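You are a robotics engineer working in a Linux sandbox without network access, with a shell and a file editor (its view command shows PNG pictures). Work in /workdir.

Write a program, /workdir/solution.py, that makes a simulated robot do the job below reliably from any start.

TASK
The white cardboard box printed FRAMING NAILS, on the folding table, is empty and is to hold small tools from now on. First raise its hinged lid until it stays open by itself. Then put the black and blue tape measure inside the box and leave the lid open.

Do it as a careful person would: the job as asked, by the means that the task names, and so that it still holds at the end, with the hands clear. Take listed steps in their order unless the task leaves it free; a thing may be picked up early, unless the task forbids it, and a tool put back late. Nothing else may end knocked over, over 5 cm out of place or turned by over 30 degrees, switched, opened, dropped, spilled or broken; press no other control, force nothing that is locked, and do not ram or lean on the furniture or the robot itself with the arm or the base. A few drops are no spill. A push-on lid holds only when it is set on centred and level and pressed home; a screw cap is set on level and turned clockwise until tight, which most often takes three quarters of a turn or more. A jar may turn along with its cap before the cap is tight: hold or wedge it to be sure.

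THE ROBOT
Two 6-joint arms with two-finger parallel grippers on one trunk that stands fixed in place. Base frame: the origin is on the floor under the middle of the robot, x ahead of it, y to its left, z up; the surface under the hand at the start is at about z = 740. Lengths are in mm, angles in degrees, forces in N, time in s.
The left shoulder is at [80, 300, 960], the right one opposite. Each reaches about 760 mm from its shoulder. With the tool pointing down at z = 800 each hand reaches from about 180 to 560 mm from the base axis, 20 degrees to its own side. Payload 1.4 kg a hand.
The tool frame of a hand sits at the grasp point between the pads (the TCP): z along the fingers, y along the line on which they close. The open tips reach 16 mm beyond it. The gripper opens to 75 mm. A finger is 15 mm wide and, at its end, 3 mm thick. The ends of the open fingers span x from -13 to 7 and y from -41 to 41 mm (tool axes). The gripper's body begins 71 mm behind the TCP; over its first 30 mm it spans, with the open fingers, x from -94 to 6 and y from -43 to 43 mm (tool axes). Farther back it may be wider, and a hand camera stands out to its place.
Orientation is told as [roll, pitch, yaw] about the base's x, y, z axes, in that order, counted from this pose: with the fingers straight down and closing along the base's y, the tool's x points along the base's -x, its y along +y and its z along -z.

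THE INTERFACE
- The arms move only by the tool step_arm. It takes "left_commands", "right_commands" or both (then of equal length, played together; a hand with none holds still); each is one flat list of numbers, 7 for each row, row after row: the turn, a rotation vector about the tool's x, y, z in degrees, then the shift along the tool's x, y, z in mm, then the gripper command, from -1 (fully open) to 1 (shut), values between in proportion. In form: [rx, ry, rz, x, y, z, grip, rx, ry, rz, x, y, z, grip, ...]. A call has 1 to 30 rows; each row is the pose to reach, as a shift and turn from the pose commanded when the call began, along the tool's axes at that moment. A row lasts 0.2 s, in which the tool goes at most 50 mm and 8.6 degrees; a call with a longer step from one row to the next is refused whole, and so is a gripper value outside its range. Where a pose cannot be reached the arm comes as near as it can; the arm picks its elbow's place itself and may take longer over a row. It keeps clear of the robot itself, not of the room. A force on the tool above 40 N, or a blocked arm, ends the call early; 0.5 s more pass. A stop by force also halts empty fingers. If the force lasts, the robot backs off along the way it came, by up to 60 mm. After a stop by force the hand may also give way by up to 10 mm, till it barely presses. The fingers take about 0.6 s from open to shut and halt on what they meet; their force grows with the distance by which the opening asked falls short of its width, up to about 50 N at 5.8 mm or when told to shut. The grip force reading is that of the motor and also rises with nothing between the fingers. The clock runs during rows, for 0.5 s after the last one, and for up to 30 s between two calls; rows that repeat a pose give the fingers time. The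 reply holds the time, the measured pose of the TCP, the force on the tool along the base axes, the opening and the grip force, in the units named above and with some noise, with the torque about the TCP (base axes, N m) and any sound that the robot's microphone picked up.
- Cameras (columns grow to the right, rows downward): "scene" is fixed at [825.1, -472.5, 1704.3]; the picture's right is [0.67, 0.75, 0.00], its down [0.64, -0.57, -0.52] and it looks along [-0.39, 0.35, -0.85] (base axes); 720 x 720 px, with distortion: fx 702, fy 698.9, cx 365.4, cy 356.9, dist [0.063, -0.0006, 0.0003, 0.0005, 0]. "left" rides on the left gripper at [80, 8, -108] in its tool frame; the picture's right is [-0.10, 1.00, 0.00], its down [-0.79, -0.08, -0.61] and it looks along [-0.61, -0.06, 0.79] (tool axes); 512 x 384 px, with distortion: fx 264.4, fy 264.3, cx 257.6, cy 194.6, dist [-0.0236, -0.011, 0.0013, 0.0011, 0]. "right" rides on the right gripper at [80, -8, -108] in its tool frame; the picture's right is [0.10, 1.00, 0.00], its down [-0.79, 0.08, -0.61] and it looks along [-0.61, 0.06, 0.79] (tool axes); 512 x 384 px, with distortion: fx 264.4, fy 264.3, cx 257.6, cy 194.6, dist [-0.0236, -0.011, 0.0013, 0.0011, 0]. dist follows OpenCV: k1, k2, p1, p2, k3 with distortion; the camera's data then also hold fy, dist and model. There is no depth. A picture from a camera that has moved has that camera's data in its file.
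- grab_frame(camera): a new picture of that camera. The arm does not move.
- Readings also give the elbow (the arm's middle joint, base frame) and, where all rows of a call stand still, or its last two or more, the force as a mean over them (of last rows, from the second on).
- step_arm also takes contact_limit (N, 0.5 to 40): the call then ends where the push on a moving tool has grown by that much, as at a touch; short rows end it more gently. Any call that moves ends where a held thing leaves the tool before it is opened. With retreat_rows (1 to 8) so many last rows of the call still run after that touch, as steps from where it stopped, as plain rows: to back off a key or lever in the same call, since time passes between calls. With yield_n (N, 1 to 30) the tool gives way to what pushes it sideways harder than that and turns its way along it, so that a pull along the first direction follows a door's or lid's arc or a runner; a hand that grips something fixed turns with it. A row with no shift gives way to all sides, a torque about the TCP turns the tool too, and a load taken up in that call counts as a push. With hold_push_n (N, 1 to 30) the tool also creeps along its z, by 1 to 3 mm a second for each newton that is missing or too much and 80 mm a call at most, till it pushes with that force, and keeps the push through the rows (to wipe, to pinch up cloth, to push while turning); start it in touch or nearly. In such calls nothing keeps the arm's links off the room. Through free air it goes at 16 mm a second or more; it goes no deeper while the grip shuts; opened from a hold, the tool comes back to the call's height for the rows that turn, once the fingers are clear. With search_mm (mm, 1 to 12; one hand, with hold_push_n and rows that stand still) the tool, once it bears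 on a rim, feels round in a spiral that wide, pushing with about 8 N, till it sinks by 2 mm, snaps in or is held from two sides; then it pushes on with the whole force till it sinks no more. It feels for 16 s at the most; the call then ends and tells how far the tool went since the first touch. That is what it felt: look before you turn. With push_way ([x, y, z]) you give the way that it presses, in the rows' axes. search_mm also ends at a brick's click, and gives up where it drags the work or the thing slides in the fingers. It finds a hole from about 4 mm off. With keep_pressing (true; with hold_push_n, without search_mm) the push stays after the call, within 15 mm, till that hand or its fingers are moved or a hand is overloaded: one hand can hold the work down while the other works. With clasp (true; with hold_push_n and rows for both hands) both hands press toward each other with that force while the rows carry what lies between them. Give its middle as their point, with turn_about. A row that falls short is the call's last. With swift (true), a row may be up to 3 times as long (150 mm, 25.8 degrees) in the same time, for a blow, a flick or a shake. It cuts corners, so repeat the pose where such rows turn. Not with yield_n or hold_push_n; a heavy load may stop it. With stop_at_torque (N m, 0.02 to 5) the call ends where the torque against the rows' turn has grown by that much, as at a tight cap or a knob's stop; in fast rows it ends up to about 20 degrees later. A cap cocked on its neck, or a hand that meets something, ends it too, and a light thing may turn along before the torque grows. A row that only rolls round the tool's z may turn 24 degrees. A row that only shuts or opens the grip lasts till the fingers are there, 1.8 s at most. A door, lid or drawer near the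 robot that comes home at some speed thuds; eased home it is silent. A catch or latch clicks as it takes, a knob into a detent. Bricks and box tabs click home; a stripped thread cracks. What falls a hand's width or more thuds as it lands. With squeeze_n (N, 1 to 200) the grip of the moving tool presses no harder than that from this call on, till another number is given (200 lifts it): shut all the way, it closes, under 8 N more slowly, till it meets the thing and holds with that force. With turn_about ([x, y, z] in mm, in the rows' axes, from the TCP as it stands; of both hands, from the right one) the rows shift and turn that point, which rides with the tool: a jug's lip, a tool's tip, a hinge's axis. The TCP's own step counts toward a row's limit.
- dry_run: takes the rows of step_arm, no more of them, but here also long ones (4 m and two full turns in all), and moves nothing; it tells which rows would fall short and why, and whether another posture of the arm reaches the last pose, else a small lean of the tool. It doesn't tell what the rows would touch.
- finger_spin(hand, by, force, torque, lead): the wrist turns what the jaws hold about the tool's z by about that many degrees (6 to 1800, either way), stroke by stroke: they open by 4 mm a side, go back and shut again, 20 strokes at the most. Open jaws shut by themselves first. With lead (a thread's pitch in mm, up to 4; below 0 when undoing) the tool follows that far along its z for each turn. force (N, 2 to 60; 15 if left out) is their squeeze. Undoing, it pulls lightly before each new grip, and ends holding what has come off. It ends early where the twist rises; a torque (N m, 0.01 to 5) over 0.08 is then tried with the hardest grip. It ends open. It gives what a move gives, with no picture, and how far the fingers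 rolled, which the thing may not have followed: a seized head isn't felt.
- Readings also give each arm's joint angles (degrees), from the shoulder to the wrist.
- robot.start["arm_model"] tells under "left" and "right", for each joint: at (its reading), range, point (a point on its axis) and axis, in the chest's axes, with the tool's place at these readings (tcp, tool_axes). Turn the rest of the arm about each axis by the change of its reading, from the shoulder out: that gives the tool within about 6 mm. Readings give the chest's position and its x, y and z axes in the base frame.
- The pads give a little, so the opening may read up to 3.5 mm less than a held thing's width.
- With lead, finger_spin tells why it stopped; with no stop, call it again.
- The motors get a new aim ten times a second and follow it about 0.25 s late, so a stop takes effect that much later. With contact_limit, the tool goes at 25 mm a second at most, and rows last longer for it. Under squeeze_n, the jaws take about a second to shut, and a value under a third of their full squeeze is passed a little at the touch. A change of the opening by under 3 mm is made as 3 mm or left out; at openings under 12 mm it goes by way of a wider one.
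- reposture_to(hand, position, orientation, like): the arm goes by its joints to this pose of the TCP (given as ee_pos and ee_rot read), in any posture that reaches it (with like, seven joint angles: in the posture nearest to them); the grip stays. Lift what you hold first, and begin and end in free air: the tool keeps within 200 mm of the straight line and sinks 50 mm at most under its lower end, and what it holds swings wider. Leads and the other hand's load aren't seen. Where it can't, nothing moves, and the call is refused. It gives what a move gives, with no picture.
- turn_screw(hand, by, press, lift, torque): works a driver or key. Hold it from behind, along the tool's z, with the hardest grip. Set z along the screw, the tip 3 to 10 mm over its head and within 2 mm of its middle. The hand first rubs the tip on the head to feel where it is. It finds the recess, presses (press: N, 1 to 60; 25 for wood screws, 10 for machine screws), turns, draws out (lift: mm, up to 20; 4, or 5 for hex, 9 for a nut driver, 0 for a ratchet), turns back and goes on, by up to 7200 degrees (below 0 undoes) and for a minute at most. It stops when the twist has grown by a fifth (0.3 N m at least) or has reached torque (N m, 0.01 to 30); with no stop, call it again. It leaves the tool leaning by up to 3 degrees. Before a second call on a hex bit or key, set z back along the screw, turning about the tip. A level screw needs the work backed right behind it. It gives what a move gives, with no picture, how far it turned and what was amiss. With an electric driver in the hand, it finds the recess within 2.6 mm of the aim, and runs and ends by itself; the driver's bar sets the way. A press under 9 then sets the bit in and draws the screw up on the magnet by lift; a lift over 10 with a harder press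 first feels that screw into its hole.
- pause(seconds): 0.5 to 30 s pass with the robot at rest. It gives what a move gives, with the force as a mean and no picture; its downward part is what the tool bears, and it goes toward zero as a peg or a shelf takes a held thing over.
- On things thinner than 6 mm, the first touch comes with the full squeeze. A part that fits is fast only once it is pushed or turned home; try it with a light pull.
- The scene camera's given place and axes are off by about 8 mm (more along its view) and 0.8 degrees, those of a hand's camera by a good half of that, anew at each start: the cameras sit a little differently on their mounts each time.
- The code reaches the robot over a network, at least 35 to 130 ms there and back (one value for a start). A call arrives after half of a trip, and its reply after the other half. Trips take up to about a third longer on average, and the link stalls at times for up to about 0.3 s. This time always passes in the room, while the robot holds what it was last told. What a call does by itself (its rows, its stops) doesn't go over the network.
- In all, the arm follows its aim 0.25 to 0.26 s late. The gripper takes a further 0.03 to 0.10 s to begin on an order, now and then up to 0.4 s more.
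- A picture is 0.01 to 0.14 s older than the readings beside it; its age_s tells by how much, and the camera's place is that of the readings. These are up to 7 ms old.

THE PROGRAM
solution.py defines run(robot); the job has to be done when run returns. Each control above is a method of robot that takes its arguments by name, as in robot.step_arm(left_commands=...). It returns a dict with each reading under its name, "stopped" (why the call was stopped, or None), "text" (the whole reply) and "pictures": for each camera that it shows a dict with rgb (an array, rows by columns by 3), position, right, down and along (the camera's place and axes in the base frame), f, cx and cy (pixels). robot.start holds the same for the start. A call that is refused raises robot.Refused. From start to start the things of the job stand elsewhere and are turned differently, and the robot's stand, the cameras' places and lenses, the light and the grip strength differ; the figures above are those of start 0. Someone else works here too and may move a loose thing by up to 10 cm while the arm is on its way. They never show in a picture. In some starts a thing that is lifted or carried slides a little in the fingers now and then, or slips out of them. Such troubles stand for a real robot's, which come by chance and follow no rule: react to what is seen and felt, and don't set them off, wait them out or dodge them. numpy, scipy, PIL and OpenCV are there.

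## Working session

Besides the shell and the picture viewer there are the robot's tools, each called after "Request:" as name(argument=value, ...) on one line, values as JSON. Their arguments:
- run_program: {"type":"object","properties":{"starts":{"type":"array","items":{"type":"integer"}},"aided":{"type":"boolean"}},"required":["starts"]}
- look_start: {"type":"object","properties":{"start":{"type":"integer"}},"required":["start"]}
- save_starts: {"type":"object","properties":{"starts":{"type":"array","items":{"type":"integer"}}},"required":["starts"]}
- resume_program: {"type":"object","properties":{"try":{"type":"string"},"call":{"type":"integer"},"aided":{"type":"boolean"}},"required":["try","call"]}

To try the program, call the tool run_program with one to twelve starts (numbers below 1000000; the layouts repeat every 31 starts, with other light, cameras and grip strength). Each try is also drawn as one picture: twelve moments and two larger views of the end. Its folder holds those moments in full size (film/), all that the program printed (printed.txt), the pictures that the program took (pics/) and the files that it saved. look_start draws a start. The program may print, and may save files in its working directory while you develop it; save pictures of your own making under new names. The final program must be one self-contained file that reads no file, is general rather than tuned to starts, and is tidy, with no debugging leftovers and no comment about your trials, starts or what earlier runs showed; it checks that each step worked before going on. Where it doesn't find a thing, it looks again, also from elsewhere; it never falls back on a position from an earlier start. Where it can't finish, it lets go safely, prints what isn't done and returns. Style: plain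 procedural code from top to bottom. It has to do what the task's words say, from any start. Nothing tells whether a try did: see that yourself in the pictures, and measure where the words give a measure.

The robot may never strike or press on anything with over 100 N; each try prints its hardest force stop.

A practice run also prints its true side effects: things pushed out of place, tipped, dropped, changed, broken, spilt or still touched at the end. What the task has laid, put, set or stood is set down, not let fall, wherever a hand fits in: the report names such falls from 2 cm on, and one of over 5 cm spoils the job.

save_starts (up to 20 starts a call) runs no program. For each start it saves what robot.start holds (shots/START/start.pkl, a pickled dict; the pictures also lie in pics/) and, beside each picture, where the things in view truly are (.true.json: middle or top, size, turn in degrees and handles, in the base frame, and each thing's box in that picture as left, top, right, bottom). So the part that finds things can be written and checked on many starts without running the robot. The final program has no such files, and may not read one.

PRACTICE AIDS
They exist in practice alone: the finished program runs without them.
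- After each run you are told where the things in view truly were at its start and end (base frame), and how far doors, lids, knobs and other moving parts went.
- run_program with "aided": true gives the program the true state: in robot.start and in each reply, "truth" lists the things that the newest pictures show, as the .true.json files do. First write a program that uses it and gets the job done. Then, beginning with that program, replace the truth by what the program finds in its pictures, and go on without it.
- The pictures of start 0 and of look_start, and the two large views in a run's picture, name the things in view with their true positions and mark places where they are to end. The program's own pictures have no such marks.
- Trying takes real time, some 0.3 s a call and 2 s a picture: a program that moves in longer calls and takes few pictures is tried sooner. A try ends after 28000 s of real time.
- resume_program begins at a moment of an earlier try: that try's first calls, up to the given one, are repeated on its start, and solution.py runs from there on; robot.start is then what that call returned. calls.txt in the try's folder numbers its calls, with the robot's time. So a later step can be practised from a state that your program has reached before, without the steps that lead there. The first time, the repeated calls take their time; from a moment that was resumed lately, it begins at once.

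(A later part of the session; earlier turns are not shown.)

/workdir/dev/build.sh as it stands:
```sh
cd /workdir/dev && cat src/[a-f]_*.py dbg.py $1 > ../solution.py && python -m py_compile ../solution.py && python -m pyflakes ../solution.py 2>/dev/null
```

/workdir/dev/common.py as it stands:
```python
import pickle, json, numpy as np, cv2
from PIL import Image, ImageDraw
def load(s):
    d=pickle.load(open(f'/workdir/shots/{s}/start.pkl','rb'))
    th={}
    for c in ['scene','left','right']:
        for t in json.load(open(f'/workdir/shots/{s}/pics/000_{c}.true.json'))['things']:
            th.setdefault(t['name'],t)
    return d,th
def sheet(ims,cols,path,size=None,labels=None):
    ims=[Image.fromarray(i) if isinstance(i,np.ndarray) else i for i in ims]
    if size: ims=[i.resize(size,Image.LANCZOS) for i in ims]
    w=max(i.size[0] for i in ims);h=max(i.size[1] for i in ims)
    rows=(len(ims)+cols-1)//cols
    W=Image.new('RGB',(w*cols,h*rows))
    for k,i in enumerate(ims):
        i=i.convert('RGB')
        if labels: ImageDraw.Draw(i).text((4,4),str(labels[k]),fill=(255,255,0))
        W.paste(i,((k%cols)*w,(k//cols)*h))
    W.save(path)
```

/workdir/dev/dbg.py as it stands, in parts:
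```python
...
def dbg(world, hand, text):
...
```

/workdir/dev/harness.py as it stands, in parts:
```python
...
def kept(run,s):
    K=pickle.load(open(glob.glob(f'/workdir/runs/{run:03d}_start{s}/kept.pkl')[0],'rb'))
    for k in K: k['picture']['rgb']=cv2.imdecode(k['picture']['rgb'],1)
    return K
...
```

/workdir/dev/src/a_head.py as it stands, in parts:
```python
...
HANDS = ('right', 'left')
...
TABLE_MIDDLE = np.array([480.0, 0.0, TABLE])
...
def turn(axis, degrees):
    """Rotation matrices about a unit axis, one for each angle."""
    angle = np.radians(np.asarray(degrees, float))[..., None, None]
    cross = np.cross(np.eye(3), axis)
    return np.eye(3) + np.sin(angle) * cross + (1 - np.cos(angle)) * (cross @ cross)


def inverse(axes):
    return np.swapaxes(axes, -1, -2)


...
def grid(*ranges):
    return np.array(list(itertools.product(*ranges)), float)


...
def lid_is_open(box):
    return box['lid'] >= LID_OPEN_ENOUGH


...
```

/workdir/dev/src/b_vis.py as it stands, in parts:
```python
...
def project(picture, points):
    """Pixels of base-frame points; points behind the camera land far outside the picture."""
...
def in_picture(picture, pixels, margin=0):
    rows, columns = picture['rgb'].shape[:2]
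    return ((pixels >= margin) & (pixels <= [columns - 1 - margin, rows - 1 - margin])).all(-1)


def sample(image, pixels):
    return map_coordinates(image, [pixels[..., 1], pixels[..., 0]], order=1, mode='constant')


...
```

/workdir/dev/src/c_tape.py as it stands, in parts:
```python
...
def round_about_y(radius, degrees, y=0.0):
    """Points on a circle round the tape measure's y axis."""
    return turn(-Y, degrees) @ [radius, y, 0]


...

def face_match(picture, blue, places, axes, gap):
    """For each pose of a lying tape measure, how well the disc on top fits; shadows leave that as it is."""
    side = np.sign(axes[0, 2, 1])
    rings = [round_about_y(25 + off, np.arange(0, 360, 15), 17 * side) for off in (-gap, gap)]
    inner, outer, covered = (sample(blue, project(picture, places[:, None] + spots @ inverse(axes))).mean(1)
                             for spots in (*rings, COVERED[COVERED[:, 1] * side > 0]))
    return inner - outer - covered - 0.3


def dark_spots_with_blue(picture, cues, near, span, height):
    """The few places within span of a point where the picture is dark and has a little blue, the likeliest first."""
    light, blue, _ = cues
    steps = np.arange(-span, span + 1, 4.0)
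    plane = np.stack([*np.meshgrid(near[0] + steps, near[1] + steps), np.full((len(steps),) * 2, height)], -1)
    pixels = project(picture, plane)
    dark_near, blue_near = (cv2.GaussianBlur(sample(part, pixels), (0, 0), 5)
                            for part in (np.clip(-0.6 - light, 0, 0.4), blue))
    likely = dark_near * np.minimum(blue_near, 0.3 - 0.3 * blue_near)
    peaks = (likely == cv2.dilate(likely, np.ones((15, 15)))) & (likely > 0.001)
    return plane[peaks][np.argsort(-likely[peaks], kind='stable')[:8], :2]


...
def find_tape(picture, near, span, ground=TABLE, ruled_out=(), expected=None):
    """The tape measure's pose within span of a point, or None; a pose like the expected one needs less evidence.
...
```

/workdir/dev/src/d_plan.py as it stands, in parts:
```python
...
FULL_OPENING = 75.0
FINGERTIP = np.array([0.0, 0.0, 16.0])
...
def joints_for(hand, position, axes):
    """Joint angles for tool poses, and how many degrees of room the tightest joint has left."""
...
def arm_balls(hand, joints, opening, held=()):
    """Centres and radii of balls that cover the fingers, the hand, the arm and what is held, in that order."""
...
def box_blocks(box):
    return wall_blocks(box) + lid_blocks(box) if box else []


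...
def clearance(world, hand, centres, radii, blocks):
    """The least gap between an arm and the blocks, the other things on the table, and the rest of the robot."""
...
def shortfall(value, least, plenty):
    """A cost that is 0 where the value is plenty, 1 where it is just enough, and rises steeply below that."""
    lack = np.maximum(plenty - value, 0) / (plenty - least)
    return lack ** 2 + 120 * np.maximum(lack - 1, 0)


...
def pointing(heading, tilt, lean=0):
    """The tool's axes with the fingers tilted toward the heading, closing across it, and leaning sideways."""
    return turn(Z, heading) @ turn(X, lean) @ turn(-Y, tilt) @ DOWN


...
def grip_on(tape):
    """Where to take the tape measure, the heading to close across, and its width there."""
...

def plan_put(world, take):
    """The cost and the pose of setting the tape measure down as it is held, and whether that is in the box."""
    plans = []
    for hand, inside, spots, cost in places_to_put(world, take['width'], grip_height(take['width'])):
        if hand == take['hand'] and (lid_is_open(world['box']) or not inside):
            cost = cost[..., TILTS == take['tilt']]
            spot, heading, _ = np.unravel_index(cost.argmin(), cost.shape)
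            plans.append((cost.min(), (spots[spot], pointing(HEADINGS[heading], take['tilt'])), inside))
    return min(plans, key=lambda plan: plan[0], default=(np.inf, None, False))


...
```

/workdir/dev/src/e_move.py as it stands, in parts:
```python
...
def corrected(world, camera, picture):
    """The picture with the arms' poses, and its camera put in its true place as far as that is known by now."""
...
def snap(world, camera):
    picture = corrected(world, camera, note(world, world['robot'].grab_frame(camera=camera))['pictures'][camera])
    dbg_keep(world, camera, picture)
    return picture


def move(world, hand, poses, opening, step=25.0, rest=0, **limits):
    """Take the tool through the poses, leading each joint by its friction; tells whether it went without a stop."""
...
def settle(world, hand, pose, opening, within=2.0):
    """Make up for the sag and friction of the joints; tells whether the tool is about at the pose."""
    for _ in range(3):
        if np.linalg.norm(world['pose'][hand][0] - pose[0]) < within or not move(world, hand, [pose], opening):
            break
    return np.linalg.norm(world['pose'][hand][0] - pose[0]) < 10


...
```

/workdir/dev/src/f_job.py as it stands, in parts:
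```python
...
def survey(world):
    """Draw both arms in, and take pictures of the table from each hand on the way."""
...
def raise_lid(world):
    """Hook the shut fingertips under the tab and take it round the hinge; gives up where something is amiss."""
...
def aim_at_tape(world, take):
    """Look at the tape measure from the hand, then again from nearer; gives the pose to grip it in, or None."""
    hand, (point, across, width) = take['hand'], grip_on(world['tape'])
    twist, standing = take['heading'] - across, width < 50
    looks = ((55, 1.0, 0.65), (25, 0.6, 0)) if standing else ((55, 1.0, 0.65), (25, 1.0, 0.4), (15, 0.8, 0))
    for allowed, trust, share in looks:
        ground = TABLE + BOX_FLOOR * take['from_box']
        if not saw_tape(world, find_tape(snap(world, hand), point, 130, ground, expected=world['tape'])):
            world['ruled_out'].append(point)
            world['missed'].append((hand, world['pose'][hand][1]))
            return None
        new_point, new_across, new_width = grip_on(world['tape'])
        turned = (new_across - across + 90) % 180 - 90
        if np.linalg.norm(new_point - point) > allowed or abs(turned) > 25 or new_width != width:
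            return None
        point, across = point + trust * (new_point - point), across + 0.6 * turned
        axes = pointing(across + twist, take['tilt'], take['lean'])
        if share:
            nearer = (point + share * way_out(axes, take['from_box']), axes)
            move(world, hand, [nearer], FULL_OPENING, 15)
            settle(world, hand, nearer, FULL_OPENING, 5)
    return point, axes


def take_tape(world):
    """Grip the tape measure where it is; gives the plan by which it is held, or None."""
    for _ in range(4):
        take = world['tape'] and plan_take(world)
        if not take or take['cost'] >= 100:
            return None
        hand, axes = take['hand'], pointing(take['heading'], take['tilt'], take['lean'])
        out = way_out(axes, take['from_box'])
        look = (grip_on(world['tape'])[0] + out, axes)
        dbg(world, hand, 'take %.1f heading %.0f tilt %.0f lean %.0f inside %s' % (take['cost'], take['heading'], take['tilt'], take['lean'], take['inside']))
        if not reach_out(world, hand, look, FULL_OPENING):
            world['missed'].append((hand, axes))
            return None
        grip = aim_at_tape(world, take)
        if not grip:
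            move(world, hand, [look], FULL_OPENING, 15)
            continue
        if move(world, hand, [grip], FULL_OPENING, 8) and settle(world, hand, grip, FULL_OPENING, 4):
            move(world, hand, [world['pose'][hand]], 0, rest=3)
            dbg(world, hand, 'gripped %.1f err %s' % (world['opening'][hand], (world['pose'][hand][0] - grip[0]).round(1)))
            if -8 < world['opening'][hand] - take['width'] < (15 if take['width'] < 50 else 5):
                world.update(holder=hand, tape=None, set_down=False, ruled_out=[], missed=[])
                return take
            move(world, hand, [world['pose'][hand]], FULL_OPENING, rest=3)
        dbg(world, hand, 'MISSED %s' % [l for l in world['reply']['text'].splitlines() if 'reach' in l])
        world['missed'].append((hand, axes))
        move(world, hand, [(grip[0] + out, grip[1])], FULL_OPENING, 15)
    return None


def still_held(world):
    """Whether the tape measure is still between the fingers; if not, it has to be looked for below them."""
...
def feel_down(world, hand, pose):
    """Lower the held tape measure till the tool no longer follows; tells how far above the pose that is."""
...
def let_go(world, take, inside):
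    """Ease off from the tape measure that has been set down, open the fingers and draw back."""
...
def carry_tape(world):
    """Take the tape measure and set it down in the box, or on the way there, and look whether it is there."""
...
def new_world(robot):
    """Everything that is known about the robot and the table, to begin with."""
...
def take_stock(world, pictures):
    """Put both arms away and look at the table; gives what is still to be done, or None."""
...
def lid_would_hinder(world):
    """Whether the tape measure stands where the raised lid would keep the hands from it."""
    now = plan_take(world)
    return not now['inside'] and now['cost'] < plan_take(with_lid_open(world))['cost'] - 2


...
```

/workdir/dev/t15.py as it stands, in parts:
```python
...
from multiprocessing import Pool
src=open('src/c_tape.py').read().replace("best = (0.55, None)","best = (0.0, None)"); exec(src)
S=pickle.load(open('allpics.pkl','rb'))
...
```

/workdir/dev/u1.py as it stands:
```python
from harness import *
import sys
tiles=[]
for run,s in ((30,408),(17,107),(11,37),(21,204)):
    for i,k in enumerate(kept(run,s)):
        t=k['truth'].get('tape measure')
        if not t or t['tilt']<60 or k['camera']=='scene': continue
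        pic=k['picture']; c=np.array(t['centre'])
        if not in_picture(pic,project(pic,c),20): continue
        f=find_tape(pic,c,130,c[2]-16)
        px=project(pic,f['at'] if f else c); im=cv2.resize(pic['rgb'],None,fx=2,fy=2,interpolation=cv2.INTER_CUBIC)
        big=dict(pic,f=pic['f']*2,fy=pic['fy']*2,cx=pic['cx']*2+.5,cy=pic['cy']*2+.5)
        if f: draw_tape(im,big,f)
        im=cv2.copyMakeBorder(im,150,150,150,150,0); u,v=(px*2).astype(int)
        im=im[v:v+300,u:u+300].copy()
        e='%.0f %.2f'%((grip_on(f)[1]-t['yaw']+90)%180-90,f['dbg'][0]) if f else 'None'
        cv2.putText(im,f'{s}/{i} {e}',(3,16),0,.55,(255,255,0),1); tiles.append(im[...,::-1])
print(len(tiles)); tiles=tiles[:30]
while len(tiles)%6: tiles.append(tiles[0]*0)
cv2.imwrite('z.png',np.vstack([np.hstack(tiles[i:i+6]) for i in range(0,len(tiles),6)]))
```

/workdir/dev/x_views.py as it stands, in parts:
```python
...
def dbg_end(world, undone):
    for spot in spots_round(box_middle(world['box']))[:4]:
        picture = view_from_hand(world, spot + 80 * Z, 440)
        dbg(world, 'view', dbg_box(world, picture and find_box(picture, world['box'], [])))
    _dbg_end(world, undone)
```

View /workdir/dev/z.png

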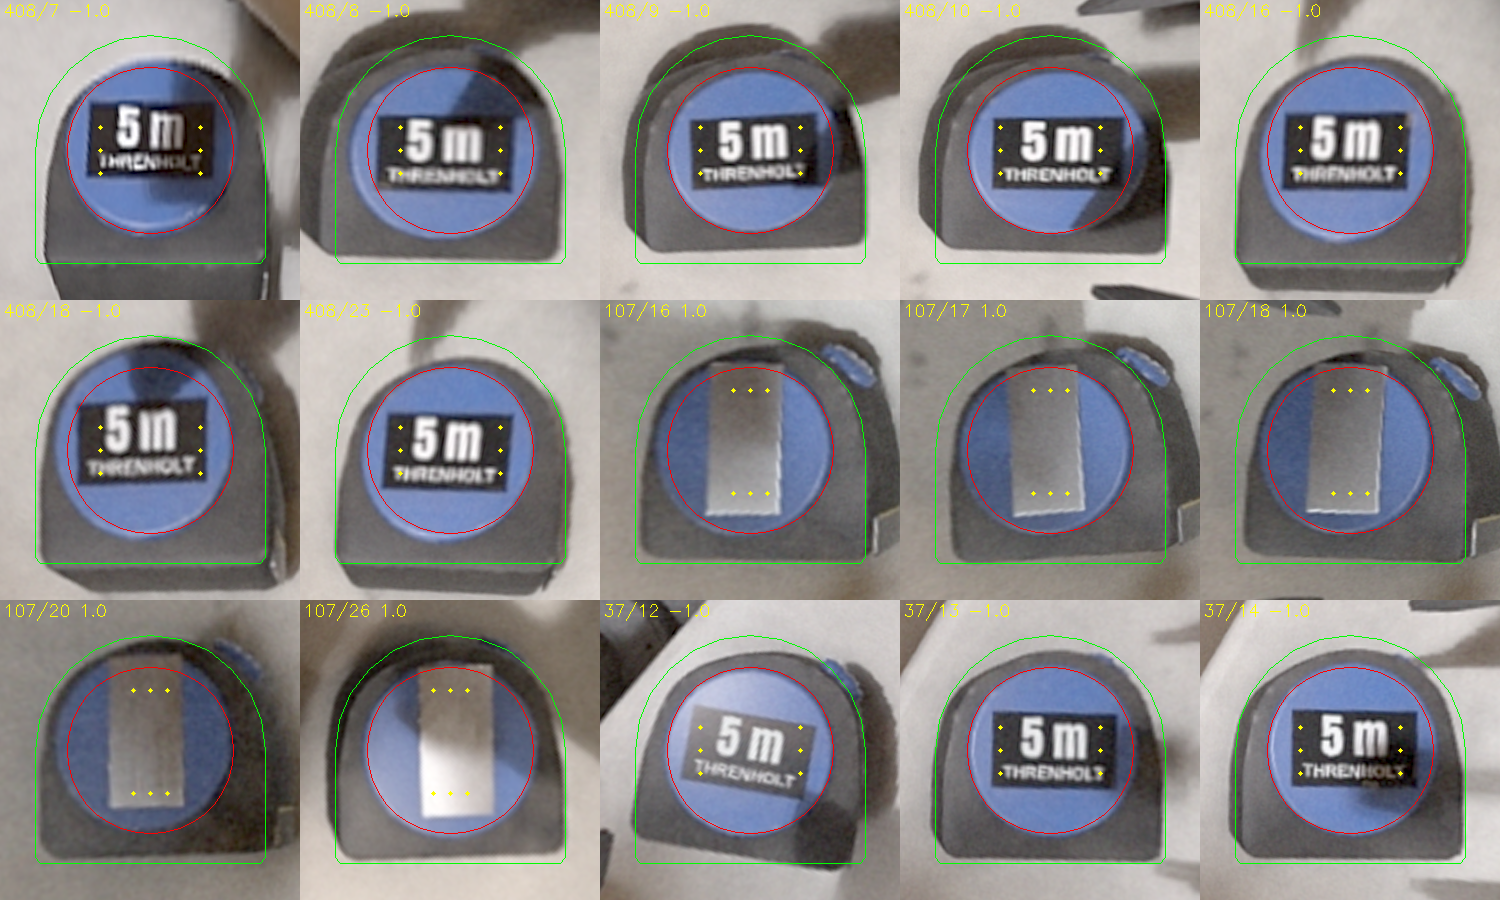

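```bash
cd /workdir/dev; python - <<'E'
import re
p='src/c_tape.py'; s=open(p).read()
s=re.sub(r"# Spots on those discs that are not blue.*\nCOVERED = .*\n","DISC_RADIUS, BAND_HALF_WIDTH = 26.0, 11.0\n",s)
a=s.index('def face_match'); b=s.index('def dark_spots_with_blue')
s=s[:a]+'''def face_match(picture, blue, places, axes, gap):
    """For each pose of a lying tape measure, how well its blue disc and the label or belt clip across that fit."""
    side = np.sign(axes[0, 2, 1])

    def blueness(inward):
        rim = round_about_y(DISC_RADIUS - inward, np.arange(0, 360, 18), 16 * side)
        band = grid((-15, -9, -3, 3, 9, 15), [17.5 + 1.5 * side], np.array([-1, 1]) * (BAND_HALF_WIDTH + inward))
        spots = np.vstack([rim, band[:, ::-1] if side > 0 else band * [1, -1, 1]])
        return sample(blue, project(picture, places[:, None] + spots @ inverse(axes))).mean(1)

    return 2 * (blueness(gap) - blueness(-gap)) - 0.6


'''+s[b:]
open(p,'w').write(s)
E
OMP_NUM_THREADS=1 python u1.py
```

```text
41
```

View /workdir/dev/z.png

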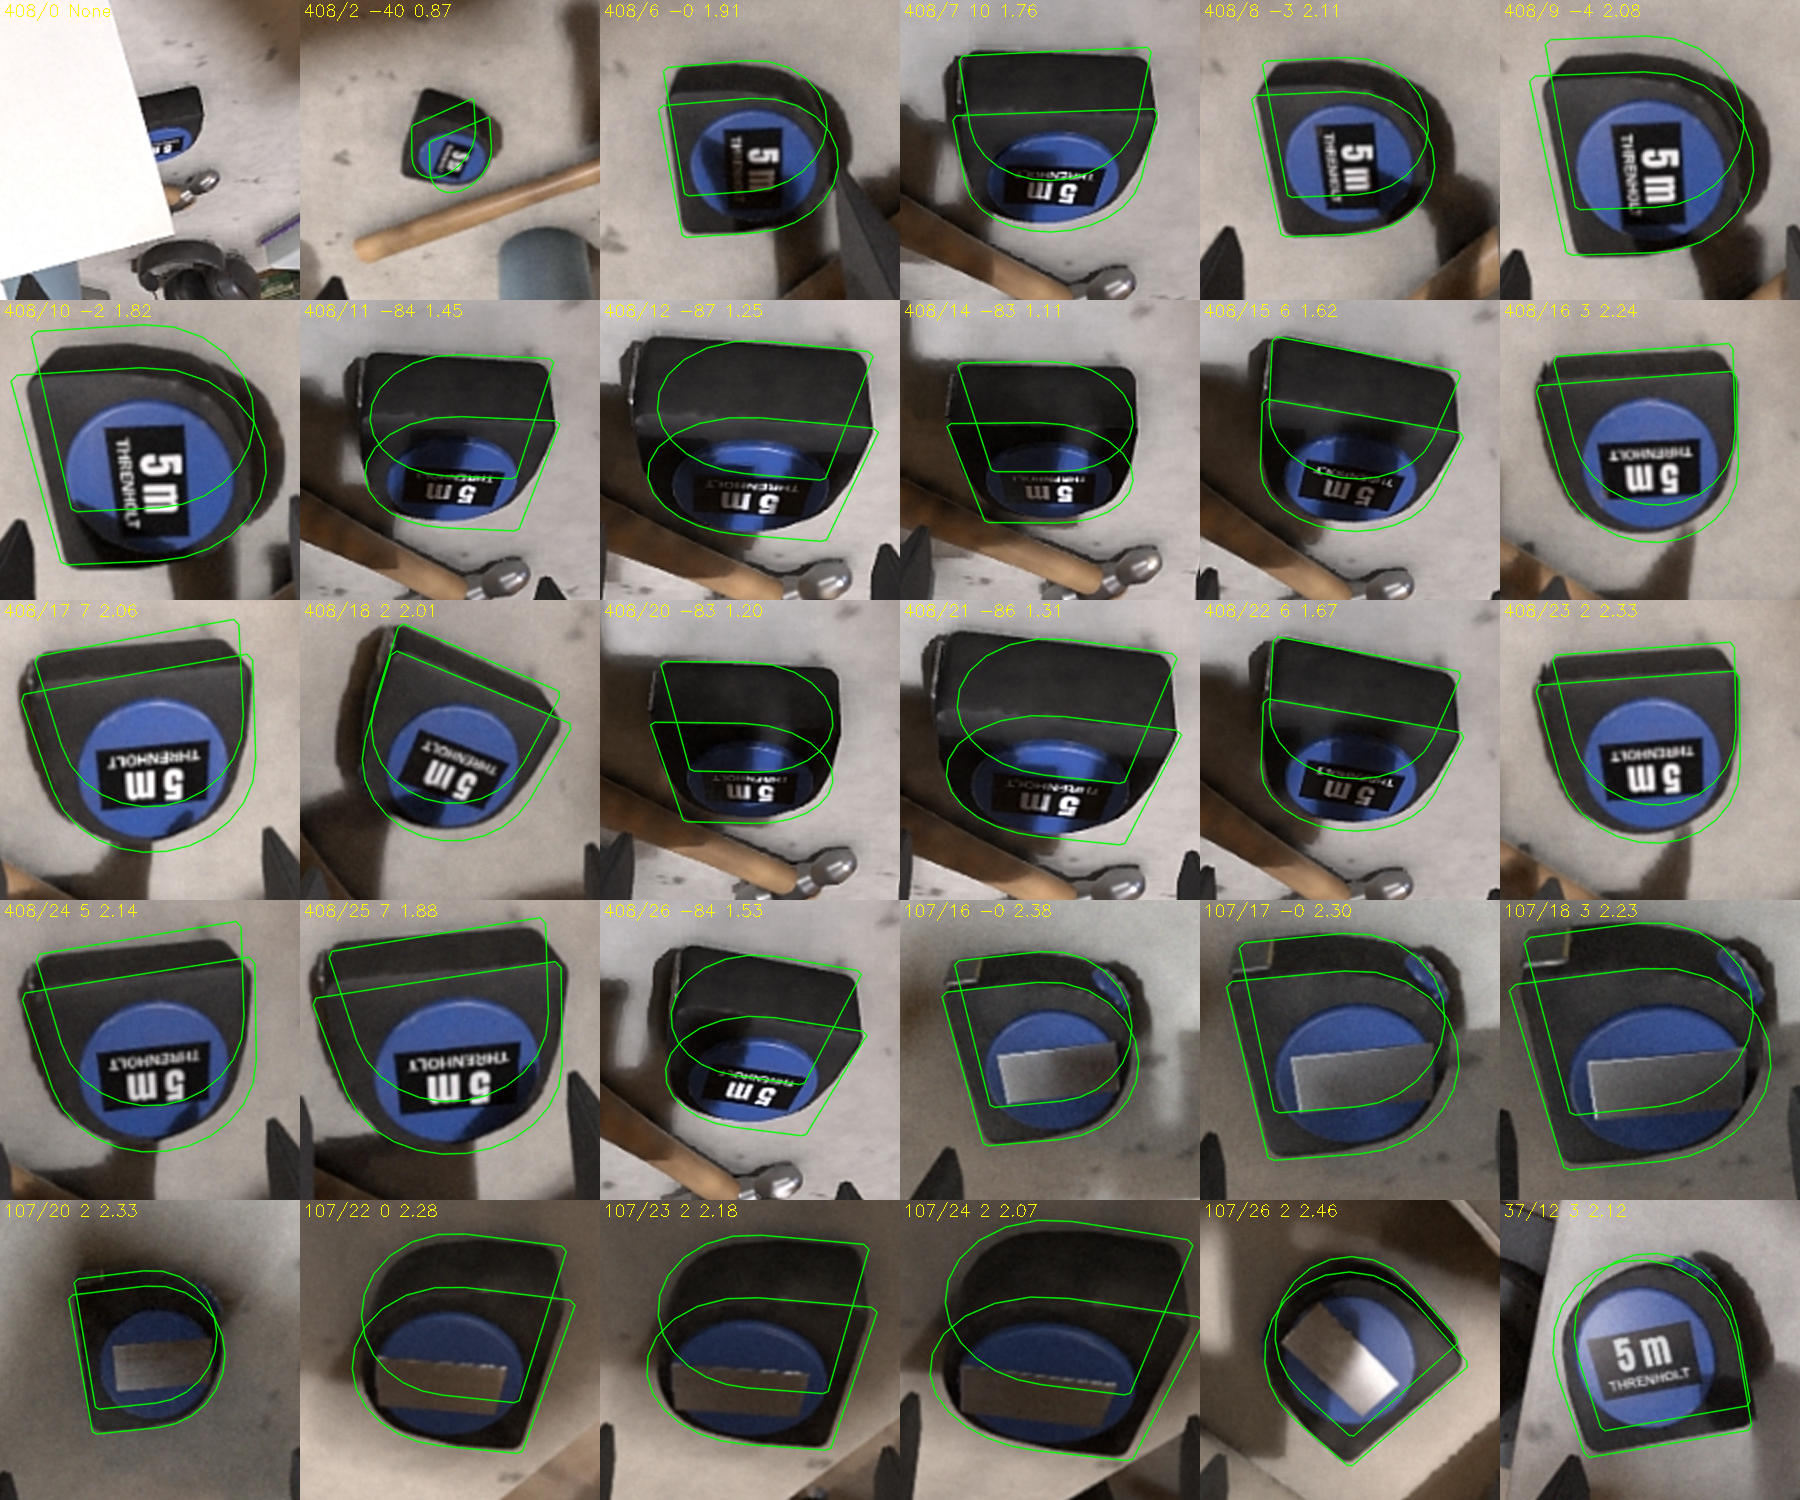

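```bash
cd /workdir/dev; cat > u3.py <<'E'
from harness import *
import harness
for r in (25,26,27):
    harness.DISC_RADIUS=r
    print('radius',r)
    for run,s,groups in ((30,408,((8,9,10),(23,24,25),(11,12))),(17,107,((16,17,18),(22,23,24))),(11,37,((12,13,14),))):
        K=kept(run,s)
        for g in groups:
            out=[]
            for i in g:
                k=K[i]; t=k['truth'].get('tape measure'); pic=k['picture']; c=np.array(t['centre'])
                f=find_tape(pic,c,130,c[2]-16)
                out.append('%s d%.0f'%((f['at']-c).round().astype(int),np.linalg.norm(pic['position']-f['at'])))
            print(s,*out)
E
OMP_NUM_THREADS=1 python u3.py; grep -l "find_tape" t*.py | tail -5; tail -30 t27.py
```

```text
radius 25
408 [ 10 -21  15] d232 [  6 -21  12] d202 [ -3 -13  18] d166
408 [  9 -24  16] d223 [  1 -28  20] d190 [  3 -23  13] d176
408 [ -8 -11  14] d218 [-6 -7  9] d183
107 [-3  2  3] d225 [-4  1  2] d191 [-3  2  3] d169
107 [ 2  2 10] d212 [ 6 -4 15] d184 [ 2  0 11] d166
37 [-9  2 16] d209 [-5 -8 13] d213 [-5 -9 11] d186
radius 26
408 [ 10 -21  13] d233 [  2 -17  17] d195 [  0 -17  12] d174
408 [  9 -24  16] d223 [  3 -27  17] d193 [  5 -21  10] d180
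408 [-3 -4  7] d229 [-1 -2  5] d192
107 [-3  2  3] d226 [-3  2  3] d189 [-3  2  2] d170
107 [ 4  0 11] d209 [ 3  0 10] d192 [ 3  0 11] d166
37 [-9 -2  6] d220 [-4 -7  9] d217 [-3 -7  6] d191
radius 27
408 [ 11 -22  11] d236 [  5 -20  11] d202 [  1 -18  11] d175
408 [  9 -24  15] d223 [  6 -24  11] d201 [  6 -20   8] d182
408 [-2 -2  5] d232 [-1 -2  5] d192
107 [-1  0 -1] d230 [-1  1  1] d192 [-1  1  1] d173
107 [1 3 7] d215 [2 2 8] d195 [2 2 9] d169
37 [-8 -3  3] d223 [-2 -7  4] d223 [-2 -7  2] d195
t14.py
t15.py
t19.py
t20.py
t4.py
from harness import *
import multiprocessing as mp,re
cv2.setNumThreads(1)
def tb(k):
    l=k['truth'].get('framing nail box lid')
    return l and {'at': np.array(l['pivot']), 'yaw': np.degrees(np.arctan2(l['axis'][1], l['axis'][0])), 'lid': l['now']}
def job(f):
    run,s=map(int,re.findall(r'(\d+)_start(\d+)',f)[0]); out=[]
    for i,k in enumerate(kept(run,s)):
        t=tb(k)
        if k['camera']!='scene' or not t: continue
        pic=k['picture']
        if not k['box']: g=search_lettering(pic,TABLE_MIDDLE,450,np.arange(0,360,5))
        else: g=search_lettering(pic,box_middle(k['box']),130,np.arange(0,360,5))
        c,o,a=fit_lettering(pic,g['at'],lid_axes(g),15)
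        r=None
        if t['lid']>20 and k['box']:
            b=find_open_box(pic,k['box'],130,[x for h in HANDS for x in arm_blocks({'pose':pic['poses']},h)]) if 'poses' in pic else 0
            r=b and (round(b['lid']-t['lid']),round(np.linalg.norm(box_middle(b)-box_middle(t))))
        out.append((run,s,i,k['box'] is None,round(t['lid']),c,r))
    return out
with mp.Pool(2) as p: R=[x for o in p.imap(job,sorted(glob.glob('/workdir/runs/01[5679]*/kept.pkl'))) for x in o]
pickle.dump(R,open('t27.pkl','wb'))
print('marks',len(MARKS))
print('first',sorted(r[5] for r in R if r[3]))
print('shut later',sorted(r[5] for r in R if not r[3] and r[4]<5))
print('open',sorted(r[5] for r in R if r[4]>20 and r[5]>0))
O=[r for r in R if r[4]>20]
print(len(O),'None',[r[:3] for r in O if r[6] is None],'bad',[r for r in O if r[6] and (abs(r[6][0])>6 or r[6][1]>35)])
```

```bash
cd /workdir/dev; sed -i 's/DISC_RADIUS, BAND_HALF_WIDTH = 26.0, 11.0/DISC_RADIUS, BAND_HALF_WIDTH = 27.0, 11.0/' src/c_tape.py; cat > u4.py <<'E'
from harness import *
import harness, multiprocessing as mp, re
cv2.setNumThreads(1)
new=face_match
def job(f):
    run,s=map(int,re.findall(r'(\d+)_start(\d+)',f)[0]); out=[]
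    for i,k in enumerate(kept(run,s)):
        t=k['truth'].get('tape measure'); pic=k['picture']
        if not t or (k['camera']=='scene' and i>6 and t['tilt']<60): continue
        c=np.array(t['centre'])
        if c[2]>780 or not in_picture(pic,project(pic,c),25) or (k['camera']!='scene' and np.linalg.norm(pic['position']-c)>330): continue
        r=[]
        for fm in (lambda *a:0,new):
            harness.face_match=fm
            g=find_tape(pic,TABLE_MIDDLE if k['camera']=='scene' else c,450 if k['camera']=='scene' else 130)
            r.append(g and (grip_on(g)[2]>50,round(np.linalg.norm(g['at']-c)),round((grip_on(g)[1]-t['yaw']+90)%180-90),round(g['dbg'][0],2)))
        out.append((run,s,i,k['camera'],t['tilt']>60,*r))
    return out
fs=sorted(glob.glob('/workdir/runs/01[1-9]*/kept.pkl')+glob.glob('/workdir/runs/02*/kept.pkl')+glob.glob('/workdir/runs/030*/kept.pkl'))
print(len(fs))
with mp.Pool(2) as p: R=[x for o in p.imap(job,fs[::2]+[f for f in fs[1::2] if re.search('_start(37|41|57|107|204|408)/',f)]) for x in o]
pickle.dump(R,open('u4.pkl','wb'))
S=[r for r in R if not r[4]]; print(len(S),'standing; changed:',[r for r in S if r[5]!=r[6]])
print('lying scene',[(r[1],r[5],r[6]) for r in R if r[4] and r[3]=='scene'])
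E
OMP_NUM_THREADS=1 timeout 560 python u4.py
```

```text
75
268 standing; changed: []
lying scene [(37, (np.True_, 21, 88, np.float64(0.94)), (np.True_, 9, -89, np.float64(1.76))), (37, (np.True_, 15, 4, np.float64(1.39)), (np.True_, 15, 1, np.float64(2.08))), (37, (np.True_, 13, 3, np.float64(1.54)), (np.True_, 12, -3, np.float64(2.26))), (41, (np.True_, 6, 62, np.float64(0.97)), (np.True_, 10, 87, np.float64(1.32))), (57, (np.True_, 14, 0, np.float64(1.03)), (np.True_, 17, 2, np.float64(0.98))), (57, (np.True_, 21, 2, np.float64(1.16)), (np.True_, 20, 2, np.float64(1.61))), (204, (np.True_, 8, 2, np.float64(1.29)), (np.True_, 10, 0, np.float64(1.55))), (204, None, None), (408, (np.True_, 26, 0, np.float64(1.68)), (np.True_, 28, 0, np.float64(2.82))), (408, (np.True_, 26, 0, np.float64(1.68)), (np.True_, 28, 0, np.float64(2.81))), (408, (np.True_, 26, 0, np.float64(1.68)), (np.True_, 28, 0, np.float64(2.82))), (408, (np.True_, 26, 0, np.float64(1.69)), (np.True_, 28, 0, np.float64(2.82))), (408, (np.True_, 26, 0, np.float64(1.68)), (np.True_, 28, 0, np.float64(2.81))), (107, (np.True_, 15, 0, np.float64(1.6)), (np.True_, 15, -2, np.float64(1.85))), (107, (np.True_, 15, 0, np.float64(1.46)), (np.True_, 13, 2, np.float64(1.59))), (107, (np.True_, 5, 0, np.float64(1.05)), (np.True_, 5, 0, np.float64(1.12))), (408, (np.True_, 25, 2, np.float64(1.68)), (np.True_, 28, 0, np.float64(2.81)))]
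```

```bash
cd /workdir/dev; python - <<'E'
p='src/d_plan.py'; s=open(p).read()
s=s.replace('''def plan_put(world, take):''','''def plan_straddle(world, hand, point, heading, tilt):
    """Poses that bring the fingers down round a lying tape measure, which is nearly as wide as they open.

    Where there is room, one fingertip goes down well beside it and nudges it out from under the other.
    """
    up, out, lean = np.array([[35, 7, 25], [6, 7, 25], [6, -7, 25], [6, -7, 0], [0, -7, 0]]).T
    level, plans = pointing(heading, tilt), []
    for side in (1, -1):
        tip, axes = FINGERTIP + side * FULL_OPENING / 2 * Y, pointing(heading, tilt, -side * lean)
        places = point + (tip + side * out[:, None] * Y) @ level.T + up[:, None] * Z - axes @ tip
        joints, room = joints_for(hand, places, axes)
        gap = clearance(world, hand, *arm_balls(hand, joints, FULL_OPENING), box_blocks(world['box']))
        plans.append((shortfall(room.min(), 2, 16) + shortfall(gap.min(), 0, 35), list(zip(places, axes))))
    cost, way = min(plans, key=lambda plan: plan[0])
    return way if cost < 3 else [(point, level)]


def plan_put(world, take):''')
open(p,'w').write(s)
p='src/f_job.py'; s=open(p).read()
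s=s.replace('''from nearer; gives the pose to grip it in, or None."""''','''from nearer; gives the way to the grip, or None."""''')
s=s.replace('''    looks = ((55, 1.0, 0.65), (25, 0.6, 0)) if standing else ((55, 1.0, 0.65), (25, 1.0, 0.4), (15, 0.8, 0))
''','''    looks = ((55, 1.0, 0.65), (25, 0.6, 0)) if standing else ((55, 1.0, 0.65), (25, 1.0, 0.4), (25, 0.8, 0))
    same_after = 180 if standing else 90
''')
s=s.replace("turned = (new_across - across + 90) % 180 - 90","turned = (new_across - across + same_after / 2) % same_after - same_after / 2")
s=s.replace('''            settle(world, hand, nearer, FULL_OPENING, 5)
    return point, axes
''','''            settle(world, hand, nearer, FULL_OPENING, 5)
    return [(point, axes)] if standing else plan_straddle(world, hand, point, across + twist, take['tilt'])
''')
s=s.replace('''        grip = aim_at_tape(world, take)
        if not grip:
            move(world, hand, [look], FULL_OPENING, 15)
            continue
        if move(world, hand, [grip], FULL_OPENING, 8) and settle(world, hand, grip, FULL_OPENING, 4):
''','''        way = aim_at_tape(world, take)
        if not way:
            move(world, hand, [look], FULL_OPENING, 15)
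            continue
        grip = way[-1]
        dbg(world, hand, 'way of %d' % len(way))
        if all(move(world, hand, [pose], FULL_OPENING, 8) for pose in way) and settle(world, hand, grip, FULL_OPENING, 4):
''')
s=s.replace("""dbg(world, hand, 'MISSED %s' % [l for l in world['reply']['text'].splitlines() if 'reach' in l])""","""dbg(world, hand, 'MISSED %s %s' % ((world['pose'][hand][0] - grip[0]).round(1), snap(world, hand) and ''))""")
open(p,'w').write(s)
E
cat > x_flat.py <<'E'

def run(robot):
    world = new_world(robot)
    pictures = [corrected(world, hand, robot.start['pictures'][hand]) for hand in HANDS]
    undone = take_stock(world, pictures + survey(world))
    rng = np.random.default_rng(int(abs(world['tape']['at'][0]) * 100))
    take = take_tape(world)
    if take:
        hand = take['hand']; p, a = world['pose'][hand]
        best = None
        for side in rng.permutation([1, -1]):
            r = turn(turn(Z, take['heading'])[:, 0], 40 * side) @ a
            j, room = joints_for(hand, p + 22 * Z, r)
            g = min(room, clearance(world, hand, *arm_balls(hand, j, 75), box_blocks(world['box'])))
            if best is None or (best[0] < 8 and g > best[0]): best = (g, r)
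        move(world, hand, [(p + 22 * Z, a), (p + 22 * Z, best[1])], 0, 10)
        move(world, hand, [world['pose'][hand]], FULL_OPENING, rest=4)
        move(world, hand, [(p + 90 * Z, best[1]), (p + 110 * Z, a)], FULL_OPENING, 15)
        world.update(holder=None, tape_seen_at=p); dbg(world, hand, '==== toppled')
    for _ in range(PRACTICE):
        take_stock(world, [])
        take = take_tape(world)
        if take:
            hand = take['hand']; p, a = world['pose'][hand]
            r = turn(Z, rng.uniform(-45, 45)) @ a
            if joints_for(hand, p, r)[1] < 8: r = a
            move(world, hand, [(p + 25 * Z, a), (p + 25 * Z, r)], 0, 10)
            if still_held(world):
                feel_down(world, hand, (p, r)); let_go(world, take, False); world['set_down'] = False
    dbg(world, 'real', '====')
    undone = take_stock(world, [])
    for _ in range(6):
        if not undone or undone.endswith('not found'):
            break
        if lid_is_open(world['box']) or (world['tape'] and not world['set_down'] and lid_would_hinder(world)):
            carry_tape(world)
        else:
            raise_lid(world)
        undone = take_stock(world, [])
    dbg_end(world, undone)
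    print(undone)
PRACTICE = 2
E
sh build.sh x_flat.py; cat summ.py | head -20
```

```text
import pickle, json, numpy as np
from PIL import Image, ImageDraw
names=set()
for s in range(31):
    d=pickle.load(open(f'shots/{s}/start.pkl','rb'))
    th={}
    for c in ['scene','left','right']:
        for t in json.load(open(f'shots/{s}/pics/000_{c}.true.json'))['things']:
            th.setdefault(t['name'],t); names.add(t['name'])
    b=th.get('framing nail box',{}); l=th.get('framing nail box lid',{}); t=th.get('tape measure',{})
    print(s,'box',b.get('centre'),b.get('yaw'),'| piv',l.get('pivot'),l.get('handles'),'| tape',t.get('centre'),t.get('size'),t.get('yaw'),t.get('tilt'),'| cam',d['pictures']['scene']['position'],d['pictures']['scene']['f'],d['chest position'])
print(names)
for k in range(3):
    W=Image.new('RGB',(1920,1440))
    for i in range(12):
        s=k*12+i
        if s>=31: break
        im=Image.fromarray(pickle.load(open(f'shots/{s}/start.pkl','rb'))['pictures']['scene']['rgb']).resize((480,480))
        ImageDraw.Draw(im).text((5,5),str(s),fill=(255,255,0))
        W.paste(im,((i%4)*480,(i//4)*480))
```

Request:
run_program(starts=[408,400,401,403,406,409], aided=true)

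```text
start 408: the program ran to its end; ended at 203 s after 101 calls; force stops 0; side effects: none; picture: runs/031_start408/film.png
truly, at the start (base frame, mm): framing nail box lid middle [373.0, -247.0, 826.0], turned to -0.0 degrees (shut 0.0, open 125.0); tape measure middle [448.0, 91.0, 773.0], turned -37.0 degrees; framing nail box middle [374.0, -246.0, 782.0], turned -24.0 degrees; battery charger middle [375.0, 470.0, 779.0], turned 98.0 degrees; hammer middle [565.0, 120.0, 756.0], turned 94.0 degrees; battery pack middle [539.0, 503.0, 766.0], turned 110.0 degrees; blue water beaker middle [675.0, 140.0, 870.0], turned 90.0 degrees; ear defenders middle [690.0, 450.0, 781.0], turned 170.0 degrees; black tool case lid middle [618.0, -655.0, 933.0], turned to -0.0 degrees (shut 0.0, open 115.0); black tool case middle [615.0, -655.0, 832.0], turned 87.0 degrees
truly, at the end (base frame, mm): framing nail box lid middle [424.0, -135.0, 896.0], turned to 118.6 degrees (shut 0.0, open 125.0); tape measure middle [376.0, -235.0, 776.0], turned 72.0 degrees; battery charger middle [375.0, 470.0, 779.0], turned 98.0 degrees; framing nail box middle [374.0, -244.0, 782.0], turned -25.0 degrees; battery pack middle [539.0, 503.0, 766.0], turned 110.0 degrees; black tool case lid middle [618.0, -655.0, 933.0], turned to -0.0 degrees (shut 0.0, open 115.0)
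truly, parts that move: framing nail box lid turns from 0 (shut) to 125 (open) degrees: -0 at the start, -0 to 118.6 on the way, 118.6 at the end; black tool case lid turns from 0 (shut) to 115 (open) degrees: -0 at the start, -0 to -0 on the way, -0 at the end; short lag screw tub lid turns from 0 (shut) to 115 (open) degrees: -0 at the start, -0 to -0 on the way, -0 at the end
None

start 400: the program ran to its end; ended at 197 s after 97 calls; force stops 0; side effects: none; picture: runs/031_start400/film.png
truly, at the start (base frame, mm): framing nail box lid middle [466.0, -146.0, 826.0], turned to -0.0 degrees (shut 0.0, open 125.0); tape measure middle [435.0, 98.0, 773.0], turned 33.0 degrees; framing nail box middle [466.0, -148.0, 782.0], turned -170.0 degrees; hammer middle [565.0, 220.0, 756.0], turned 94.0 degrees; blue water beaker middle [675.0, 240.0, 870.0], turned 90.0 degrees; battery charger middle [375.0, 570.0, 779.0], turned 98.0 degrees; black tool case lid middle [618.0, -555.0, 933.0], turned to -0.0 degrees (shut 0.0, open 115.0); black tool case middle [615.0, -555.0, 832.0], turned 87.0 degrees; battery pack middle [539.0, 603.0, 766.0], turned 110.0 degrees; ear defenders middle [690.0, 550.0, 781.0], turned 170.0 degrees
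truly, at the end (base frame, mm): framing nail box lid middle [486.0, -267.0, 897.0], turned to 117.6 degrees (shut 0.0, open 125.0); tape measure middle [447.0, -153.0, 776.0], turned -58.0 degrees; framing nail box inside top [466.0, -150.0, 743.0], turned -170.0 degrees; battery charger middle [375.0, 570.0, 779.0], turned 98.0 degrees; black tool case lid middle [618.0, -555.0, 933.0], turned to -0.0 degrees (shut 0.0, open 115.0); black tool case middle [615.0, -555.0, 832.0], turned 87.0 degrees; battery pack middle [539.0, 603.0, 766.0], turned 110.0 degrees
truly, parts that move: framing nail box lid turns from 0 (shut) to 125 (open) degrees: -0 at the start, -0 to 117.6 on the way, 117.6 at the end; black tool case lid turns from 0 (shut) to 115 (open) degrees: -0 at the start, -0 to -0 on the way, -0 at the end; long lag screw tub lid turns from 0 (shut) to 115 (open) degrees: -0 at the start, -0 to -0 on the way, -0 at the end; short lag screw tub lid turns from 0 (shut) to 115 (open) degrees: -0 at the start, -0 to -0 on the way, -0 at the end
None

start 401: the program ran to its end; ended at 188 s after 90 calls; force stops 0; side effects: none; picture: runs/031_start401/film.png
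truly, at the start (base frame, mm): framing nail box lid middle [408.0, -176.0, 826.0], turned to -0.0 degrees (shut 0.0, open 125.0); tape measure middle [440.0, 182.0, 773.0], turned -10.0 degrees; framing nail box middle [410.0, -176.0, 782.0], turned -93.0 degrees; hammer middle [565.0, 220.0, 756.0], turned 94.0 degrees; blue water beaker middle [675.0, 240.0, 870.0], turned 90.0 degrees; battery charger middle [375.0, 570.0, 779.0], turned 98.0 degrees; black tool case lid middle [618.0, -555.0, 933.0], turned to -0.0 degrees (shut 0.0, open 115.0); black tool case middle [615.0, -555.0, 832.0], turned 87.0 degrees; battery pack middle [539.0, 603.0, 766.0], turned 110.0 degrees; ear defenders middle [690.0, 550.0, 781.0], turned 170.0 degrees; spirit level middle [750.0, -550.0, 854.0], turned 91.0 degrees
truly, at the end (base frame, mm): framing nail box lid middle [533.0, -181.0, 896.0], turned to 119.2 degrees (shut 0.0, open 125.0); tape measure middle [422.0, -123.0, 776.0], turned -63.0 degrees; framing nail box inside top [412.0, -176.0, 743.0], turned -92.0 degrees; black tool case lid middle [618.0, -555.0, 933.0], turned to -0.0 degrees (shut 0.0, open 115.0); framing nail box middle [412.0, -176.0, 782.0], turned -92.0 degrees; black tool case middle [615.0, -555.0, 832.0], turned 87.0 degrees
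truly, parts that move: framing nail box lid turns from 0 (shut) to 125 (open) degrees: -0 at the start, -0 to 119.2 on the way, 119.2 at the end; black tool case lid turns from 0 (shut) to 115 (open) degrees: -0 at the start, -0 to -0 on the way, -0 at the end; short lag screw tub lid turns from 0 (shut) to 115 (open) degrees: -0 at the start, -0 to -0 on the way, -0 at the end; long lag screw tub lid turns from 0 (shut) to 115 (open) degrees: -0 at the start, -0 to -0 on the way, -0 at the end
None

start 403: the program ran to its end; ended at 196 s after 89 calls; force stops 0; side effects: none; picture: runs/031_start403/film.png
truly, at the start (base frame, mm): framing nail box lid middle [573.0, -246.0, 826.0], turned to -0.0 degrees (shut 0.0, open 125.0); tape measure middle [433.0, 71.0, 773.0], turned -180.0 degrees; battery charger middle [375.0, 470.0, 779.0], turned 98.0 degrees; framing nail box middle [572.0, -245.0, 782.0], turned 24.0 degrees; hammer middle [565.0, 120.0, 756.0], turned 94.0 degrees; battery pack middle [539.0, 503.0, 766.0], turned 110.0 degrees; blue water beaker middle [675.0, 140.0, 870.0], turned 90.0 degrees; ear defenders middle [690.0, 450.0, 781.0], turned 170.0 degrees; black tool case lid middle [618.0, -655.0, 933.0], turned to -0.0 degrees (shut 0.0, open 115.0); black tool case middle [615.0, -655.0, 832.0], turned 87.0 degrees
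truly, at the end (base frame, mm): framing nail box lid middle [523.0, -134.0, 895.0], turned to 119.7 degrees (shut 0.0, open 125.0); tape measure middle [555.0, -252.0, 776.0], turned -150.0 degrees; battery charger middle [375.0, 470.0, 779.0], turned 98.0 degrees; battery pack middle [539.0, 503.0, 766.0], turned 110.0 degrees; black tool case lid middle [618.0, -655.0, 933.0], turned to -0.0 degrees (shut 0.0, open 115.0)
truly, parts that move: framing nail box lid turns from 0 (shut) to 125 (open) degrees: -0 at the start, -0 to 119.7 on the way, 119.7 at the end; black tool case lid turns from 0 (shut) to 115 (open) degrees: -0 at the start, -0 to -0 on the way, -0 at the end; short lag screw tub lid turns from 0 (shut) to 115 (open) degrees: -0 at the start, -0 to -0 on the way, -0 at the end; long lag screw tub lid turns from 0 (shut) to 115 (open) degrees: -0 at the start, -0 to -0 on the way, -0 at the end
None

start 406: the program ran to its end; ended at 276 s after 152 calls; force stops 0; side effects: none; picture: runs/031_start406/film.png
truly, at the start (base frame, mm): framing nail box lid middle [457.0, -205.0, 826.0], turned to -0.0 degrees (shut 0.0, open 125.0); tape measure middle [241.0, 88.0, 773.0], turned 74.0 degrees; framing nail box middle [457.0, -203.0, 782.0], turned 8.0 degrees; hammer middle [515.0, 170.0, 756.0], turned 94.0 degrees; blue water beaker middle [625.0, 190.0, 870.0], turned 90.0 degrees; battery charger middle [325.0, 520.0, 779.0], turned 98.0 degrees; battery pack middle [489.0, 553.0, 766.0], turned 110.0 degrees; black tool case lid middle [568.0, -605.0, 933.0], turned to -0.0 degrees (shut 0.0, open 115.0); black tool case middle [565.0, -605.0, 832.0], turned 87.0 degrees; ear defenders middle [640.0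, 500.0, 781.0], turned 170.0 degrees; spirit level middle [700.0, -600.0, 854.0], turned 91.0 degrees; two-inch lag screw middle [790.0, -92.0, 831.0], turned 2.0 degrees
truly, at the end (base frame, mm): framing nail box lid middle [441.0, -79.0, 895.0], turned to 120.3 degrees (shut 0.0, open 125.0); tape measure middle [446.0, -213.0, 759.0], turned 89.0 degrees; framing nail box inside top [458.0, -200.0, 743.0], turned 8.0 degrees; battery charger middle [325.0, 520.0, 779.0], turned 98.0 degrees; black tool case lid middle [568.0, -605.0, 933.0], turned to -0.0 degrees (shut 0.0, open 115.0); black tool case middle [565.0, -605.0, 832.0], turned 87.0 degrees
truly, parts that move: framing nail box lid turns from 0 (shut) to 125 (open) degrees: -0 at the start, -0 to 120.3 on the way, 120.3 at the end; black tool case lid turns from 0 (shut) to 115 (open) degrees: -0 at the start, -0 to -0 on the way, -0 at the end; short lag screw tub lid turns from 0 (shut) to 115 (open) degrees: -0 at the start, -0 to -0 on the way, -0 at the end; long lag screw tub lid turns from 0 (shut) to 115 (open) degrees: -0 at the start, -0 to -0 on the way, -0 at the end
None

start 409: the program ran to its end; ended at 222 s after 117 calls; force stops 0; side effects: none; picture: runs/031_start409/film.png
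truly, at the start (base frame, mm): framing nail box lid middle [540.0, -157.0, 826.0], turned to -0.0 degrees (shut 0.0, open 125.0); tape measure middle [390.0, 203.0, 773.0], turned 49.0 degrees; hammer middle [565.0, 170.0, 756.0], turned 94.0 degrees; framing nail box middle [539.0, -156.0, 782.0], turned 49.0 degrees; battery charger middle [375.0, 520.0, 779.0], turned 98.0 degrees; blue water beaker middle [675.0, 190.0, 870.0], turned 90.0 degrees; battery pack middle [539.0, 553.0, 766.0], turned 110.0 degrees; black tool case lid middle [618.0, -605.0, 933.0], turned to -0.0 degrees (shut 0.0, open 115.0); black tool case middle [615.0, -605.0, 832.0], turned 87.0 degrees; ear defenders middle [690.0, 500.0, 781.0], turned 170.0 degrees
truly, at the end (base frame, mm): framing nail box lid middle [446.0, -74.0, 897.0], turned to 117.6 degrees (shut 0.0, open 125.0); tape measure middle [526.0, -164.0, 759.0], turned 46.0 degrees; framing nail box inside top [536.0, -151.0, 743.0], turned 49.0 degrees; battery charger middle [375.0, 520.0, 779.0], turned 98.0 degrees; black tool case lid middle [618.0, -605.0, 933.0], turned to -0.0 degrees (shut 0.0, open 115.0); battery pack middle [539.0, 553.0, 766.0], turned 110.0 degrees
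truly, parts that move: framing nail box lid turns from 0 (shut) to 125 (open) degrees: -0 at the start, -0 to 117.6 on the way, 117.6 at the end; black tool case lid turns from 0 (shut) to 115 (open) degrees: -0 at the start, -0 to -0 on the way, -0 at the end; long lag screw tub lid turns from 0 (shut) to 115 (open) degrees: -0 at the start, -0 to -0 on the way, -0 at the end
None
```

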